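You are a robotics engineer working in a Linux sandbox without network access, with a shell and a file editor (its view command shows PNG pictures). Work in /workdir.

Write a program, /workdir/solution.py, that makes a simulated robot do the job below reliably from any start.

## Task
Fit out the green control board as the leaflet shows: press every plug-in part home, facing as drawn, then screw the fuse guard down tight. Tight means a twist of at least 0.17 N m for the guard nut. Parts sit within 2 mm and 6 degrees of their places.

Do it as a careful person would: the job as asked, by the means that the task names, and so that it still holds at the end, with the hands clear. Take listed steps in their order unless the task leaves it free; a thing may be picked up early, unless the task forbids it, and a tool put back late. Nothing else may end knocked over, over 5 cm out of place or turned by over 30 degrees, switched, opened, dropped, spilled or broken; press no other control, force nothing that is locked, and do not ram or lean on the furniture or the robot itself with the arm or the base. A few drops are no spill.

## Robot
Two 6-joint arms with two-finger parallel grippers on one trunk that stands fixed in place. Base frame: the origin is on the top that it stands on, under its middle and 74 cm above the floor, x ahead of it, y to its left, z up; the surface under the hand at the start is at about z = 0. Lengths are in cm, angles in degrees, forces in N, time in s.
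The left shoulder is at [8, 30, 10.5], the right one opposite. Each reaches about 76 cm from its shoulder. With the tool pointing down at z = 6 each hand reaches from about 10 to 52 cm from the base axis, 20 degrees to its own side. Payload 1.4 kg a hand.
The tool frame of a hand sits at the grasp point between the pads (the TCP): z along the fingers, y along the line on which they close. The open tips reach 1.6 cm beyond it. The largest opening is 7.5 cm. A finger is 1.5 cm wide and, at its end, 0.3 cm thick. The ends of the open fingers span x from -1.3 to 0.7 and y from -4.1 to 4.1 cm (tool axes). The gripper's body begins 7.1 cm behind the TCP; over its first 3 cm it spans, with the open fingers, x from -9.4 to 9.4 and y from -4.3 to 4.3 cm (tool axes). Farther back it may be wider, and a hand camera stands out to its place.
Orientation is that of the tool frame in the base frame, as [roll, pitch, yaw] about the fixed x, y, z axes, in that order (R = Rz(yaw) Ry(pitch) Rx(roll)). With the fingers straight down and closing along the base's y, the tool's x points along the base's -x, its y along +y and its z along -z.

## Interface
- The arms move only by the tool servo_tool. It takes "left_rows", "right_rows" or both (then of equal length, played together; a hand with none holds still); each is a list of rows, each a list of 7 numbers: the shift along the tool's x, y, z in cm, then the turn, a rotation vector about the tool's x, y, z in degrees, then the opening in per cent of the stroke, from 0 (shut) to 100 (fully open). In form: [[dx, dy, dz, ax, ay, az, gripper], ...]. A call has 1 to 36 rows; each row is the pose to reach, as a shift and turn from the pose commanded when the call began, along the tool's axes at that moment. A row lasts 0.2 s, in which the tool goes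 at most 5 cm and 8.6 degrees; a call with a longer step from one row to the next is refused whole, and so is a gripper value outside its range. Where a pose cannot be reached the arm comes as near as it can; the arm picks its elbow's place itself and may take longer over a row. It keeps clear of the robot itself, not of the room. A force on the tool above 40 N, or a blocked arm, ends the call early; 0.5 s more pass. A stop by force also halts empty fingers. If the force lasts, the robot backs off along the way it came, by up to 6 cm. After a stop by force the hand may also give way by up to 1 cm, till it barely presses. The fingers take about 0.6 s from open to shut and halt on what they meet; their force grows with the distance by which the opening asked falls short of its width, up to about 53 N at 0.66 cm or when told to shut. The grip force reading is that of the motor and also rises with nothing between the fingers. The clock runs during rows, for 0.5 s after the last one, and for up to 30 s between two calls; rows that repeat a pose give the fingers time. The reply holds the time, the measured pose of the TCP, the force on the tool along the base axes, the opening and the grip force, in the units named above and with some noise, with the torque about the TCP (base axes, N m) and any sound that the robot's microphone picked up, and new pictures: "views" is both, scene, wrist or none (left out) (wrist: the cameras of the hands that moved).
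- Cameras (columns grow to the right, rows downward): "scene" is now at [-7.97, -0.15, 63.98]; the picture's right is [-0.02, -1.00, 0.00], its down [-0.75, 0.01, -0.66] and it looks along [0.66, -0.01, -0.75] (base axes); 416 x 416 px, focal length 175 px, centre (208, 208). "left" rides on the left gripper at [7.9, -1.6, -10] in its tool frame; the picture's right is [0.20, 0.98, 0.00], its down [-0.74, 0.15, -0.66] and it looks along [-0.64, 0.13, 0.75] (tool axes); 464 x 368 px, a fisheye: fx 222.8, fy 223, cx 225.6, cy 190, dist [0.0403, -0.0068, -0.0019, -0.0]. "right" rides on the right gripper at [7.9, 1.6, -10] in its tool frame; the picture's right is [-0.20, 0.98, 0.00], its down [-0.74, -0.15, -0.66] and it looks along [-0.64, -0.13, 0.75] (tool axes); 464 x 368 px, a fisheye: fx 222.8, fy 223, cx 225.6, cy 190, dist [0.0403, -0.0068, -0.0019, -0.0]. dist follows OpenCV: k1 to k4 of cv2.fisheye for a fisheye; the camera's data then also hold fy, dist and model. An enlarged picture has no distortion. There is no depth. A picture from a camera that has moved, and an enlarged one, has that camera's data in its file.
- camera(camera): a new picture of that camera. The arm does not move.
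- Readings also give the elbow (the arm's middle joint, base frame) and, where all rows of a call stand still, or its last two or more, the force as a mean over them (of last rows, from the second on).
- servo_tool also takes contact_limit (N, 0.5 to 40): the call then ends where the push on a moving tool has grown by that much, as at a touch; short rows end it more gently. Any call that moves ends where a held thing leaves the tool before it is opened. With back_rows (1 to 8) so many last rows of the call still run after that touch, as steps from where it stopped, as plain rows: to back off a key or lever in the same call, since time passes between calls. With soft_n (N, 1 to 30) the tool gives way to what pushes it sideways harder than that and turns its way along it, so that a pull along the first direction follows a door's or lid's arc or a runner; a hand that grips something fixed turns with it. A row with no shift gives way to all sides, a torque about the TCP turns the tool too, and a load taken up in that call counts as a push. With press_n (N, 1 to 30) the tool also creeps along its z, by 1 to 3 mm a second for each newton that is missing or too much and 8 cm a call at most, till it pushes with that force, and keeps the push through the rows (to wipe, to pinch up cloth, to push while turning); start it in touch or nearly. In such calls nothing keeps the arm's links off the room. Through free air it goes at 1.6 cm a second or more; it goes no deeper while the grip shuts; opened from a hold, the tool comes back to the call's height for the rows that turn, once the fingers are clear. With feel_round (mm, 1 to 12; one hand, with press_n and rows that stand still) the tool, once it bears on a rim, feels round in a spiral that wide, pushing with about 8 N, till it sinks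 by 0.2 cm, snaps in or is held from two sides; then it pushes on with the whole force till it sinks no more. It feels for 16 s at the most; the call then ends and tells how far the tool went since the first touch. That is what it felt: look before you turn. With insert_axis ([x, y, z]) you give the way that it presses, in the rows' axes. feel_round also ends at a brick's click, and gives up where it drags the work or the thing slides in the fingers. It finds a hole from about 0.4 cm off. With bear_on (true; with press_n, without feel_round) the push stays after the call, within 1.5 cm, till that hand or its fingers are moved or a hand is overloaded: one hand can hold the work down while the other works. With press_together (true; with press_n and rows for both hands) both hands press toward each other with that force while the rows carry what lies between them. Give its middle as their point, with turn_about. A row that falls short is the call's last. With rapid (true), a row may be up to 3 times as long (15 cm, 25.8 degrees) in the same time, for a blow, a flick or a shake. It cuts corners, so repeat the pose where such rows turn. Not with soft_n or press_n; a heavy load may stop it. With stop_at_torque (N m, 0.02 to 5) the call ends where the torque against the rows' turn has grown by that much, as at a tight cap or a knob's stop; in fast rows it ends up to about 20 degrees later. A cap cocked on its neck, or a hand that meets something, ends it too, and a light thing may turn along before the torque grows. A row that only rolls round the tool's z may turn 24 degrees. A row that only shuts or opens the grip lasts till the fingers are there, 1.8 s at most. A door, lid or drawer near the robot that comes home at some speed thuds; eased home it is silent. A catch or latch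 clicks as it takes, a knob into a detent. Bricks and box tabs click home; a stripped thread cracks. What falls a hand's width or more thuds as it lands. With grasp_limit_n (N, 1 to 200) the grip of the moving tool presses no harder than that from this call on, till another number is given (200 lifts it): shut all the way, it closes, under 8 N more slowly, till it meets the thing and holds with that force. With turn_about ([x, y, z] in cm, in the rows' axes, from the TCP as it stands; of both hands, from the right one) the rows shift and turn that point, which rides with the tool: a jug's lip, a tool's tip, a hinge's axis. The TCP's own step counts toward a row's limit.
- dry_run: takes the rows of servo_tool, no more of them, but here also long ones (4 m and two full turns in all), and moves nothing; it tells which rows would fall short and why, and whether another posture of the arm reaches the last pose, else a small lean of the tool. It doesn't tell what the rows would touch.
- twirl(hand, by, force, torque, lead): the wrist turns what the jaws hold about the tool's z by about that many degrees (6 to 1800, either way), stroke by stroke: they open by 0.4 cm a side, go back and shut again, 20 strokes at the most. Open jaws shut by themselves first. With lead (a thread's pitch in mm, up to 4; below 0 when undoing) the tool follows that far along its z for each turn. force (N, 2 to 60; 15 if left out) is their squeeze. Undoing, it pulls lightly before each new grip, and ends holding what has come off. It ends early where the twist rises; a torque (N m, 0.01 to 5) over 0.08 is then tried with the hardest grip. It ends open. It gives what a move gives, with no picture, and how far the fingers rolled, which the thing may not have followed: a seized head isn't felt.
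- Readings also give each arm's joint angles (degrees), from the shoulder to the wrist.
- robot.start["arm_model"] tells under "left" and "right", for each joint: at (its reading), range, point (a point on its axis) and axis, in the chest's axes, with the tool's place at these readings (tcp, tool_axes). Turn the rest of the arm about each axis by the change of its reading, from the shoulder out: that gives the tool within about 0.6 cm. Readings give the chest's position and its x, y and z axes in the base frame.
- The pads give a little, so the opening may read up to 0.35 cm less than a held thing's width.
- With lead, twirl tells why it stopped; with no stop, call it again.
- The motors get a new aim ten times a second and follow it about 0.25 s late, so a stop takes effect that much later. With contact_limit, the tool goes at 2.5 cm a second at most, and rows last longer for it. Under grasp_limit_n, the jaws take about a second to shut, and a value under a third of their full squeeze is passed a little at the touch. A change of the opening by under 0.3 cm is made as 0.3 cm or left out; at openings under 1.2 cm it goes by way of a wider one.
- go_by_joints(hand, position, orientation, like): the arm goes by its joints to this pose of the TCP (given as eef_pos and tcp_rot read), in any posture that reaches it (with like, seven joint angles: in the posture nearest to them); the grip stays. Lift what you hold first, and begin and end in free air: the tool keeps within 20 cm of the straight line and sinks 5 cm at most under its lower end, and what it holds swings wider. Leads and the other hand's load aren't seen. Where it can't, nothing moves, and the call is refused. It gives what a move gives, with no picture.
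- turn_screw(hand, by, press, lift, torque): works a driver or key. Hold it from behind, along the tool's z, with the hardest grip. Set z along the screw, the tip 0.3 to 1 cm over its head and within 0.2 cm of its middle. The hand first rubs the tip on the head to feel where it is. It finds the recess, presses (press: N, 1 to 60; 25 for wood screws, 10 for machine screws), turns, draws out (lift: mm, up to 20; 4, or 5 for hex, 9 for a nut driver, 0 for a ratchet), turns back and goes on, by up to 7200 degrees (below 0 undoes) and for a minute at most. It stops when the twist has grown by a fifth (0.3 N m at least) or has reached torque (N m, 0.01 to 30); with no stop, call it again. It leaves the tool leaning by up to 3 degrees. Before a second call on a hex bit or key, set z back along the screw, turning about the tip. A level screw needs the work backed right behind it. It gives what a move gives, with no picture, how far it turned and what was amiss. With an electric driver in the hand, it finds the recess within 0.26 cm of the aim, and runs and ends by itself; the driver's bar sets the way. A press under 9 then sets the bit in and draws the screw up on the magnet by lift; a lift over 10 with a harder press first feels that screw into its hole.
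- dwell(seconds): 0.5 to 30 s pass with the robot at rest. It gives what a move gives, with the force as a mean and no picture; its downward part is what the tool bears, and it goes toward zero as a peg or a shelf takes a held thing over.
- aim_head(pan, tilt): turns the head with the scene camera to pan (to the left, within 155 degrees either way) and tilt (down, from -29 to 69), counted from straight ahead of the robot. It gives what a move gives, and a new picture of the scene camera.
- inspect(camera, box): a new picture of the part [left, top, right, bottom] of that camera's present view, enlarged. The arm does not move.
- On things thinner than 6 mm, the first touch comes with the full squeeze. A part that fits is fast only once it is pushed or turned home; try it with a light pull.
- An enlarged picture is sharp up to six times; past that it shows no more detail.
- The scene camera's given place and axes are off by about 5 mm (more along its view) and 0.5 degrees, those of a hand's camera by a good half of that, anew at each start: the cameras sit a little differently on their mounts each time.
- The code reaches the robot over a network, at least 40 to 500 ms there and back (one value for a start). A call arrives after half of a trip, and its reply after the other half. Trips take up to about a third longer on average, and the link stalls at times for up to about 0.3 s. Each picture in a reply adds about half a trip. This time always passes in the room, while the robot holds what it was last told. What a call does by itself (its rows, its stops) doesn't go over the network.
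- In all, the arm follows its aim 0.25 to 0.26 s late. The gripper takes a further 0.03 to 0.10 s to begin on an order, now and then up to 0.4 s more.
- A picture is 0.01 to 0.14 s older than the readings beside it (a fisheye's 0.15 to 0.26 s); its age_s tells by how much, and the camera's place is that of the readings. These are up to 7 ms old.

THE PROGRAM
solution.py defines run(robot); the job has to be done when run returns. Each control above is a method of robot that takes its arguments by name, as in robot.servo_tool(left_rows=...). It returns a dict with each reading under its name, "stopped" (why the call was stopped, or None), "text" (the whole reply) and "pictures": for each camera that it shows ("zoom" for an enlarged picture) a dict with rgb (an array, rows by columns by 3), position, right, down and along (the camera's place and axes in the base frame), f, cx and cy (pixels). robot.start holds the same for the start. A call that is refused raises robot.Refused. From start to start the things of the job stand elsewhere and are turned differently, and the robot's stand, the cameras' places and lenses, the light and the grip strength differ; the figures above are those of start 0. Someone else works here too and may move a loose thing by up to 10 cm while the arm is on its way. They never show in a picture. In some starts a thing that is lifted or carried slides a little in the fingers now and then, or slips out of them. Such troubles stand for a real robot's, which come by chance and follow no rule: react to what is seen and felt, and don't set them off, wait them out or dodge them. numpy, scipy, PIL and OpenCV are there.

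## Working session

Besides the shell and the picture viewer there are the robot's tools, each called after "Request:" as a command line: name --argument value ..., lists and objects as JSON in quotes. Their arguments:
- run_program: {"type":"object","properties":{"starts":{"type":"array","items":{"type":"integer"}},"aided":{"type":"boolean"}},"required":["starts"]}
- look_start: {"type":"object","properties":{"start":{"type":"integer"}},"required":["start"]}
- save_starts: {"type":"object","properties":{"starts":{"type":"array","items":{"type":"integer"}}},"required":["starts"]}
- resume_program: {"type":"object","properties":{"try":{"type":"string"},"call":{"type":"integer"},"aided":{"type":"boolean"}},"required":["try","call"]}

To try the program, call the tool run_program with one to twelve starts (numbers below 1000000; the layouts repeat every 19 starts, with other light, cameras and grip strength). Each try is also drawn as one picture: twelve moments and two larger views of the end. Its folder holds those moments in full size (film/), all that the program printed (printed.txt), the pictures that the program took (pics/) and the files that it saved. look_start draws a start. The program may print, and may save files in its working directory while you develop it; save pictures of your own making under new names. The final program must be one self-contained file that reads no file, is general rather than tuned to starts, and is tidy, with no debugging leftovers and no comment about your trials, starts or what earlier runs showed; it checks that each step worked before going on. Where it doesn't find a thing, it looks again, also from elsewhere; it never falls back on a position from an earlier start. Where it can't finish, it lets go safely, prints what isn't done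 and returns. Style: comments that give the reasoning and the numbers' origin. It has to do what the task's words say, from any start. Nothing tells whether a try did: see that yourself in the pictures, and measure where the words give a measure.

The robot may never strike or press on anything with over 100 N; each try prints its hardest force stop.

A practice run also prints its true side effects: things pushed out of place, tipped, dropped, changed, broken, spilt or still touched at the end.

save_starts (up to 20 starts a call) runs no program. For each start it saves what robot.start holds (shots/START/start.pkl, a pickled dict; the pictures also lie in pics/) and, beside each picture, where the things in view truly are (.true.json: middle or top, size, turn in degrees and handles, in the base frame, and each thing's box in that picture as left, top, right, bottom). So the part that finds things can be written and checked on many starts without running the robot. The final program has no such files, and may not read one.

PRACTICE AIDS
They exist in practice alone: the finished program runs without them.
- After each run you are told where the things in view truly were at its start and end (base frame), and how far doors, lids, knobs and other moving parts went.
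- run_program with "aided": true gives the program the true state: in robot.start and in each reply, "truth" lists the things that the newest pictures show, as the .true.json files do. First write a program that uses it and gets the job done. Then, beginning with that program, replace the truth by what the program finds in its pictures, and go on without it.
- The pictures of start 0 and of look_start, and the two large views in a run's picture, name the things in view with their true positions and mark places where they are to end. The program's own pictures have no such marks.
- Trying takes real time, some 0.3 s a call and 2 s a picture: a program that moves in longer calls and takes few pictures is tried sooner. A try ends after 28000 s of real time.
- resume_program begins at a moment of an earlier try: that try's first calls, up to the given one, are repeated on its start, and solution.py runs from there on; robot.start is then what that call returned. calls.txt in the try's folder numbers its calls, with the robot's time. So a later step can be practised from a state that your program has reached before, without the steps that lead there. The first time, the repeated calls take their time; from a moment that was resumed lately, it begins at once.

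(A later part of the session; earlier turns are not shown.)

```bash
        place = carry(self.board.frame @ seat, PARTS[name].middle)
        for thing in self.near_seat(name, seat)[:1]:
            if thing.loose and norm(thing.middle - place) < 1.5:
                self.check_fitted(self.look_round(place, 3, (19, 28), 40, 1)[0], thing, seat)
        self.search()

    def step(self, name, seat, troubles):
        """Work on a step. True: it is done."""
        things = self.near_seat(name, seat)
        if not things:
            raise Trouble(f"no {name} is in sight")
        # If one of several parts that are alike gives trouble, another may not.
        thing = next((t for t in things if not t.loose or self.holder(t)), things[troubles // 3 % len(things)])
        if thing.loose:
            self.fit(thing, seat)
        if name == "nut" and not thing.loose:
            self.screw_down(thing, seat)
        return not thing.loose

    def achieve(self, name, seat):
        troubles, shaken = 0, False
        for _ in range(2 * PATIENCE):
            trace("STEP", name, troubles)
            try:
                if shaken:
                    self.recover(name, seat, troubles)
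                shaken = False
                if self.step(name, seat, troubles):
                    return True
            except SETBACKS as trouble:
                print(f"Trouble with the {name}: {trouble}")
                trace_trouble(trouble)
                troubles, shaken = troubles + 1, True
                if troubles == PATIENCE:
                    break
        return False

    def leave(self):
        """Let go safely and take the hands away."""
        self.back_off()
        for arm in self.arms:
            if arm.held:
                self.put_down(arm)
        self.park()

    def run(self):
        steps = list(STEPS)
        if retried(self.begin) and retried(self.search):
            while steps and self.achieve(*steps[0]):
                del steps[0]
        retried(self.leave)
        print("Not done: " + ", ".join(name for name, _ in steps) if steps else "All parts are fitted, and the nuts are tight.")


def retried(action):
    for _ in range(3):
        try:
            action()
            return True
        except SETBACKS as trouble:
            print(f"Trouble: {trouble}")
            trace_trouble(trouble)
    return False


def run(robot):
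    Job(robot).run()
EOF
cat >> hooks.py <<'EOF'
def trace_trouble(t):
    trace('TROUBLE', t if isinstance(t, Trouble) else ''.join(_tb.format_exception(t))[-900:])
EOF
sed -i 's/^trace_play=trace_run/trace_trouble=trace_play=trace_run/' eng.py; cat build.py; sed -n 1,40p show.py; python -c "import eng"
```

```text
"""python build.py [final | watchdog_seconds [extra.py]]"""
import glob,sys,re
src=''.join(open(f).read() for f in sorted(glob.glob('/workdir/src/*.py')))
if sys.argv[1]=='final':
    src=''.join(l for l in src.splitlines(True) if not re.match(r'\s*trace(_\w+)?\(',l))
else:
    src="import os\nos.environ['OMP_NUM_THREADS']=os.environ['OPENBLAS_NUM_THREADS']='1'\n"+src
    for f in sys.argv[2:]: src+='\n'+open(f).read()
    src+='\nWATCHDOG=%s\n'%sys.argv[1]+open('/workdir/dev/hooks.py').read()
open('/workdir/solution.py','w').write(src); compile(src,'solution.py','exec'); print(len(src.splitlines()),'lines')
"""python show.py RUN_DIR ids|pattern...  -> tmp/a.png"""
from eng import *
def shape_of(n): return fingers(round(n[1],2)) if isinstance(n,tuple) else LUMP if n=='lump' else {**PARTS,**FIXTURES}.get(n)
def load(f):
    d=pickle.load(open(f,'rb')); V=[]
    for v in d['views']:
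        p=dict(v['p']); p['rgb']=cv2.imdecode(p['rgb'],1); V.append(View(p,v['camera'],v['grey'],list(STUFFS)[v['mat']]))
    d['views']=V
    for k in('others','models'):
        if k in d: d[k]=[(shape_of(n),fr) for n,fr in d[k] if shape_of(n)]
    if 'name' in d: d['shape']=shape_of(d['name'])
    return d
def pics(f,raw=False):
    d=load(f); out=[]
    for i,v in enumerate(d['views']):
        if raw: im=draw(v,None,None)
        elif 'shape' in d: im=draw(v,d['shape'],d['frames'][i],d['others'])
        else:
            im=draw(v,None,None)
            for s,fr in d['models']:
                o=Outline(v,s,fr,[m for m in d['models'] if m[1] is not fr] if len(d['models'])<5 else (),4)
                for u in v.project(carry(fr,o.points)): cv2.circle(im,tuple(u.astype(int)),1,(255,0,255) if s is LUMP else (0,255,0),-1)
        cv2.putText(im,os.path.basename(f)[1:-4][:26],(3,18),0,.65,(255,255,0),2); out.append(im)
    return out
def rundir(r): return sorted(glob.glob(f'/workdir/runs/*{r}'))[-1]
if __name__=='__main__':
    A=sys.argv[2:]; raw='raw' in A; sc=[float(a[1:]) for a in A if a[0]=='x']; A=[a for a in A if a!='raw' and a[0]!='x']; F=[]
    for a in A:
        D=rundir(sys.argv[1])
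        if '-' in a: F+=[f for i in range(int(a.split('-')[0]),int(a.split('-')[1])+1) for f in glob.glob(f'{D}/d/{i:04d}_*')]
        else: F+=sorted(glob.glob(f'{D}/d/{int(a):04d}_*' if a.isdigit() else f'{D}/d/*_{a}*'))
    ims=[im for f in F if 'tiles' not in f for im in pics(f,raw)]
    s=sc[0] if sc else .8 if ims[0].shape[1]>1000 else .6 if len(ims)>6 else 1
    mont(ims,'/workdir/tmp/a.png',max(1,min(len(ims),int(1750/s/ims[0].shape[1]))),s)
```

```bash
cd /workdir; ls; wc -l src/*.py; python -m pyflakes --version 2>&1 | head -1
```

```text
L
__pycache__
dev
mont.py
pics
runs
shots
solution.py
src
src_v5
src_v6
start0
tmp
   196 src/a_geometry.py
    71 src/b_colours.py
   100 src/c_models.py
   374 src/d_vision.py
    81 src/e_arms.py
   267 src/f_table.py
    95 src/g_room.py
   406 src/h_motion.py
   287 src/i_plan.py
    71 src/j_calibration.py
   426 src/k_cell.py
   412 src/l_job.py
  2786 total
python3.13: No module named pyflakes
```

```bash
cd /workdir; cat src/l_job.py
```

```text
# ----------------------------------------------------------------------------------------------
# Putting a part in its seat
# ----------------------------------------------------------------------------------------------

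class Fitting:
    """A hand with a part, and the seat where that belongs."""

    def __init__(self, cell, arm, seat):
        self.cell, self.arm, self.seat = cell, arm, seat
        self.place, self.top = cell.board.frame @ seat, entry(arm.held.name)
        self.approach = Approach(arm, self.over(self.top), -Z)

    def over(self, height):
        """The tool's pose with the part this high over its seat."""
        return shift(z=height) @ self.place @ self.arm.grasp.frame

    @property
    def height(self):
        return self.arm.load[2, 3] - self.place[2, 3]

    @property
    def aside(self):
        return norm(self.arm.load[:2, 3] - self.place[:2, 3])

    def look(self, height):
        """Measure the part and its seat in the same pictures. False: the part has moved in the fingers."""
        same, views = self.cell.look_in_hand(self.arm, 2.5)
        self.place = self.cell.see_seat(self.arm, views, self.seat, height)
        return same

    def run(self):
        """Fit the part, and keep hold of it. False: how to hold it needs planning anew."""
        arm, name = self.arm, self.arm.held.name
        finish = {"standoff": self.slide_on, "guard": self.lay_on, "nut": self.thread_on}.get(name, self.press_home)
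        self.cell.travel(arm, arm.joints_for(self.over(self.top + 2.8)))
        for _ in range(3):
            self.approach.run(self.over(self.top + 1.2))
            if not self.look(self.top):
                return False
            self.approach.settle(self.over(self.top + 0.5), 0.12)
            if finish():
                arm.relax()
                return True
            arm.relax()
            arm.slide(self.over(self.top + 1.2))
        raise Trouble(f"the {name} doesn't go in")

    def tap(self):
        """Come down lightly. A touch lands within about a millimetre, which is also about what the holes forgive.

        Gives whether the part went 2 mm in, and whether it came down where it should.
        """
        aside, short = self.approach.run(self.over(self.top - 0.3), 0.8, 3.5)
        trace_off("tap", self.arm, self.place)
        return short < 0.08 and aside < 0.3, aside < 0.07

    def enter(self):
        """If the part doesn't go in where the pictures say, feel round for the hole."""
        for _ in range(3):
            entered, on_aim = self.tap()
            if entered:
                return
            if on_aim:
                break
        self.arm.feel(8)
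        trace_off("felt", self.arm, self.place)

    def press_home(self):
        """Plug-in parts take up to 30 N, and snap as they go home."""
        link = self.cell.link
        link.heard = ""
        self.enter()
        for force in (16, 25, 32):
            # Pins that are still on top of the socket are not to be forced.
            if "snap" in link.heard or force > 16 and self.height > self.top - 0.22:
                break
            self.arm.press(force, self.arm.load[:3, 3])
            trace_off("press", self.arm, self.place)
        return "snap" in link.heard

    def slide_on(self):
        """A standoff slides freely down its stud."""
        arm = self.arm
        self.enter()
        if self.aside > 0.35:
            return False
        arm.slide(shift(z=-self.height - 0.2) @ arm.tool, 0.6)
        trace_off("slid", arm, self.place)
        if self.height > 0.2:
            arm.press(6, arm.load[:3, 3])
            trace_off("press", arm, self.place)
        return self.height < 0.3 and self.aside < 0.45

    def lay_on(self):
        """If only one of the guard's holes has found its stud, swing the guard about that till the other does."""
        arm = self.arm
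        any(self.tap()[0] for _ in range(6))
        for swing_by in (2.5, 3.5, 4.5, 0):
            arm.slide(shift(z=-self.height) @ arm.tool, 0.4)
            self.look(0.4)
            holes = carry(arm.load, [(x, 0, 0) for x, _ in STUDS])
            heights = holes[:, 2] - self.place[2, 3]
            trace_off("guard", arm, self.place)
            trace("ends", heights)
            if heights.max() < 0.55 and self.aside < 0.3:
                return True
            if heights.min() > 0.8 or not swing_by:
                return False
            aim = arm.tool_at(arm.aim)
            arm.play(arm.joints_for(np.array([turned_about(aim, spin(a * Z), holes[heights.argmin()])
                                              for a in swing_by * np.sin(np.linspace(0, 2 * np.pi, 25)[1:])])))

    def thread_on(self):
        """A nut sinks only 2 mm on to its stud, but the thread then holds it against a light pull."""
        for touch in range(3):
            self.tap()
            if touch == 2:
                self.arm.feel(8)
                trace_off("felt", self.arm, self.place)
            if not self.arm.lifts():
                return True
        return False


# ----------------------------------------------------------------------------------------------
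# The job
# ----------------------------------------------------------------------------------------------

# A degenerate view or pose may upset the arithmetic, which a new try cures as it does other trouble.
SETBACKS = (Trouble, ArithmeticError, LookupError, ValueError, cv2.error)
PATIENCE = 9


class Job(Cell):

    # ------------------------------------------------------------------ taking hold and letting go

    def take(self, arm, thing, grasp, skew=np.eye(4)):
        """Close a hand on a part that lies, or that the other hand offers, unless it lies otherwise than thought."""
        giver, hold, run_in = self.holder(thing), grasp.frame @ skew, grasp.dip + 0.9
        arm.opening, tool = float(grasp.wide), thing.frame @ hold
        self.travel(arm, arm.joints_for(tool @ shift(z=-run_in - 2.1)))
        approach = Approach(arm, tool, tool[:3, 2])
        for near in (False, True):
            if not (self.sight_offered if giver else self.sight_lying)(arm, thing):
                thing.sharp = False
                return arm.slide(tool @ shift(z=-run_in - 2.1))
            tool = thing.frame @ hold
            if not near:
                approach.settle(tool @ shift(z=-run_in), 0.25)
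        aside, short = approach.run(tool, run_in)
        if aside > 0.18:
            arm.slide(tool, 0.5)
        elif short > 0.12:
            arm.lean(short * tool[:3, 2])
        x, y, z = carry(inverse(tool), arm.tool[:3, 3])
        trace("arrived", np.array([x, y, z]), gap(arm.tool, tool)[1], arm.force)
        if np.hypot(x, y) > 0.38 or not -0.35 < z < 0.7:
            raise Trouble(f"the fingers don't get round the {thing.name}")
        arm.grip(0)
        trace("shut", arm.width, grasp.width)
        if not grasp.width - 0.5 < arm.width < max(grasp.width + 0.3, grasp.wide - 0.7):
            arm.grip(grasp.wide)
            raise Trouble(f"the fingers missed the {thing.name}")
        arm.held, arm.grasp = thing, replace(grasp, frame=grasp.frame @ shift(x, 0, z))
        if giver:
            self.let_go(giver)
        else:
            for other in self.loose():
                other.sharp = False
            arm.slide(shift(z=3) @ arm.tool, 1.0)
        self.look_in_hand(arm)

    def let_go(self, arm):
        """Open a hand no more than needed, and draw it off along its fingers."""
        arm.held.frame, arm.held.sharp, arm.held = arm.load, False, None
        arm.grip(arm.grasp.wide)
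        arm.slide(arm.tool @ shift(z=-arm.grasp.dip - 2), 0.9)

    def put_down(self, arm):
        tool = resting_place(arm, self.terrain()) @ arm.grasp.frame
        trace("put down", arm.held.name, tool[:3, 3])
        self.travel(arm, arm.joints_for(shift(z=3) @ tool))
        Approach(arm, tool, -Z).run(tool, 2.0)
        self.let_go(arm)

    def pick_anyhow(self, thing):
        """Try for a part with any grasp at all. False: there is no room for one."""
        for clutter in (True, False):
            way = any_pick(self.arms, thing, self.terrain(thing, clutter=clutter))
            if way:
                arm, grasp, skew = way
                trace("anyhow", thing.name, arm.name, grasp.cost, spin_of(skew), grasp.dip)
                self.take(arm, thing, grasp, skew)
                return True
        return False

    def set_aside(self, thing):
        """Move a part that is in the way to a free place. False: it can't be picked up."""
        for _ in range(3):
            if not thing.sharp:
                self.examine(thing)
            if not self.pick_anyhow(thing):
                break
            if self.holder(thing):
                self.put_down(self.holder(thing))
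                return True
        return False

    def crowding(self, thing, frame, within):
        """The other loose parts that lie near a part when it has this pose, the nearest first."""
        distances = {t: t.distance(carry(frame, skin(thing.shape))) for t in self.loose() if t is not thing}
        return sorted((t for t in distances if distances[t] < within), key=distances.get)

    def plan(self, thing, seats):
        """How to get a part from where it is into one of some poses.

        Gives the arm and grasp for each hold, the giver's joints at the first hand-over, and the pose's index.
        """
        holder, holds = self.holder(thing), grasps(thing.name)
        if holder:
            holds = Grasp.joined([holds, replace(holder.grasp, cost=0.0)[None]])
        for clutter in (True, False):
            terrain = self.terrain(thing, clutter=clutter)
            starts = {arm: np.full(len(holds.cost), np.inf) if holder else pick_costs(arm, thing, holds, terrain)
                      for arm in self.arms}
            if holder:
                starts[holder][-1] = 0
            ends = {arm: seat_costs(arm, thing.name, seats, holds, terrain) for arm in self.arms}
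            trace("plan", thing.name, *[f"{h.name} {starts[h].min():.1f} {ends[h][0].min():.1f}" for h in ends])
            for cost, chain in chains(holds, starts, {arm: ends[arm][0] for arm in ends})[:40]:
                meetings = [meeting(giver, holds[a], holds[b], terrain) for (giver, a), (_, b) in zip(chain, chain[1:])]
                if all(joints is not None for joints in meetings):
                    trace("chain", cost, *[f"{h.name} w {holds.width[i]:.1f} dip {holds.dip[i]:.1f} z {holds.frame[i, :3, 2].round(1)}" for h, i in chain])
                    arm, last = chain[-1]
                    return [(a, holds[i]) for a, i in chain], next(iter(meetings), None), ends[arm][1][last]
        return [], None, None

    def bring(self, thing, seats):
        """Get a part into a hand, with a grasp that will do for one of its seats. Gives that arm and the seat."""
        for _ in range(10):
            holder = self.holder(thing)
            if not holder and not thing.sharp:
                self.examine(thing)
            chain, joints, index = self.plan(thing, self.board.frame @ seats)
            if holder and len(chain) == 1:
                return holder, seats[index]
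            if holder and chain:
                self.travel(holder, joints)
                if self.look_in_hand(holder)[0]:
                    self.take(holder.other, thing, chain[1][1])
            elif holder:
                self.put_down(holder)
            elif chain:
                self.take(chain[0][0], thing, chain[0][1])
            elif not self.pick_anyhow(thing) and not any(map(self.set_aside, self.crowding(thing, thing.frame, 4))):
                raise Trouble(f"there is no room to pick up the {thing.name}")
        raise Trouble(f"the {thing.name} doesn't come to lie well in a hand")

    # ------------------------------------------------------------------ the leaflet's steps

    def near_seat(self, name, seat):
        """The parts of a name that are not fitted elsewhere, the nearest to a seat first."""
        distances = {t: norm(t.middle - carry(self.board.frame @ seat, t.shape.middle)) for t in self.things if t.name == name}
        return sorted((t for t in distances if t.loose or distances[t] < 1), key=lambda t: (t.loose, distances[t]))

    def check_fitted(self, arm, thing, seat):
        """See that a part is down in its seat, now that the hand is off it. A nut starts 6 mm up its thread."""
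        height = self.see_fitted(arm, thing, seat)[1]
        thing.loose = height > {"standoff": 0.45, "guard": 0.4, "nut": 0.95}.get(thing.name, 0.2)

    def fit(self, thing, seat):
        if not self.holder(thing):
            # A part that lies close to a seat is in the fingers' way, and would be boxed in once that is filled.
            for other in self.crowding(thing, self.board.frame @ seat, 2.2):
                if other in self.things:
                    self.set_aside(other)
        seats = seat @ thing.shape.alike
        arm, chosen = self.bring(thing, seats[::2] if len(seats) > 2 else seats)
        if Fitting(self, arm, chosen).run():
            # The snap has told that a plug-in part is home.
            thing.loose = thing.name in ("standoff", "guard", "nut")
            try:
                self.let_go(arm)
            finally:
                thing.frame = self.board.frame @ seat
            if thing.loose:
                self.check_fitted(arm, thing, seat)
            if thing.loose:
                raise Trouble(f"the {thing.name} hasn't stayed in its seat")

    def screw_down(self, nut, seat):
        """Run a nut down its stud and make it tight, with the hand that can turn farther there."""
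        terrain, place = self.terrain(nut), (self.board.frame @ seat)[:3, 3]
        winder = max((Winder(arm, place, 0.6, terrain) for arm in self.arms), key=lambda w: w.span)
        arm = winder.arm
        trace("winder", arm.name, winder.span)
        if winder.span < 40:
            raise Trouble("neither hand can turn the nut")
        arm.opening = winder.OPEN
        self.travel(arm, arm.joints_for(winder.tools(winder.first, 3.5)))
        winder.approach.run(winder.tools(winder.first, 1.5))
        place, height = self.see_fitted(arm, nut, seat)
        if height > 1.1:
            nut.loose = True
            raise Trouble("the nut isn't on its stud")
        winder.place, winder.height = place[:3, 3], np.clip(height, 0, 0.65)
        # Six turns take it down; ten leave room for slipping.
        tight = any((not winder.stroke() or winder.height == 0) and winder.tighten()
                    for _ in range(int(3600 / winder.span) + 1))
        arm.grip(winder.OPEN)
        arm.slide(shift(z=2.5) @ arm.tool)
        if not tight or self.see_fitted(arm, nut, seat)[1] > 0.35:
            raise Trouble("the nut isn't down tight")

    def back_off(self):
        """Stop pushing, see what the hands still hold, and draw them out of where they are."""
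        terrain = self.terrain()
        for arm in sorted(self.arms, key=lambda arm: bool(arm.held)):
            if arm.held and arm.width < arm.grasp.width - 0.55:
                self.lose(arm)
            if arm.held:
                rise = min(1.5 - terrain.over(arm.bulk().points, 0.5).min(), 7)
                if rise > 0:
                    arm.relax()
                    if not arm.lifts():
                        self.let_go(arm)
                    elif rise > 1.3:
                        arm.slide(shift(z=rise - 1.3) @ arm.tool)
            elif arm.opening < arm.width - 0.4 or arm.bulk().room(terrain, arm.other.bulk()) < 1.2:
                arm.relax()
                arm.grip(max(arm.opening, arm.width + 0.9 * (arm.opening < arm.width - 0.4)))
                arm.slide(arm.tool @ shift(z=-3.5))

    def recover(self, name, seat, troubles):
        """Make a new start on a step. A hold gets one more chance; then the part is set down and found anew."""
        self.back_off()
        for arm in self.arms:
            if arm.held and (arm.held.name != name or troubles % 2 == 0 and name != "guard"):
                self.put_down(arm)
        if any(arm.held for arm in self.arms):
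            return
        # The part may have got into its seat after all.
        place = carry(self.board.frame @ seat, PARTS[name].middle)
        for thing in self.near_seat(name, seat)[:1]:
            if thing.loose and norm(thing.middle - place) < 1.5:
                self.check_fitted(self.look_round(place, 3, (19, 28), 40, 1)[0], thing, seat)
        self.search()

    def step(self, name, seat, troubles):
        """Work on a step. True: it is done."""
        things = self.near_seat(name, seat)
        if not things:
            raise Trouble(f"no {name} is in sight")
        # If one of several parts that are alike gives trouble, another may not.
        thing = next((t for t in things if not t.loose or self.holder(t)), things[troubles // 3 % len(things)])
        if thing.loose:
            self.fit(thing, seat)
        if name == "nut" and not thing.loose:
            self.screw_down(thing, seat)
        return not thing.loose

    def achieve(self, name, seat):
        troubles, shaken = 0, False
        for _ in range(2 * PATIENCE):
            trace("STEP", name, troubles)
            try:
                if shaken:
                    self.recover(name, seat, troubles)
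                shaken = False
                if self.step(name, seat, troubles):
                    return True
            except SETBACKS as trouble:
                print(f"Trouble with the {name}: {trouble}")
                trace_trouble(trouble)
                troubles, shaken = troubles + 1, True
                if troubles == PATIENCE:
                    break
        return False

    def leave(self):
        """Let go safely and take the hands away."""
        self.back_off()
        for arm in self.arms:
            if arm.held:
                self.put_down(arm)
        self.park()

    def run(self):
        steps = list(STEPS)
        if retried(self.begin) and retried(self.search):
            while steps and self.achieve(*steps[0]):
                del steps[0]
        retried(self.leave)
        print("Not done: " + ", ".join(name for name, _ in steps) if steps else "All parts are fitted, and the nuts are tight.")


def retried(action):
    for _ in range(3):
        try:
            action()
            return True
        except SETBACKS as trouble:
            print(f"Trouble: {trouble}")
            trace_trouble(trouble)
    return False


def run(robot):
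    Job(robot).run()
```

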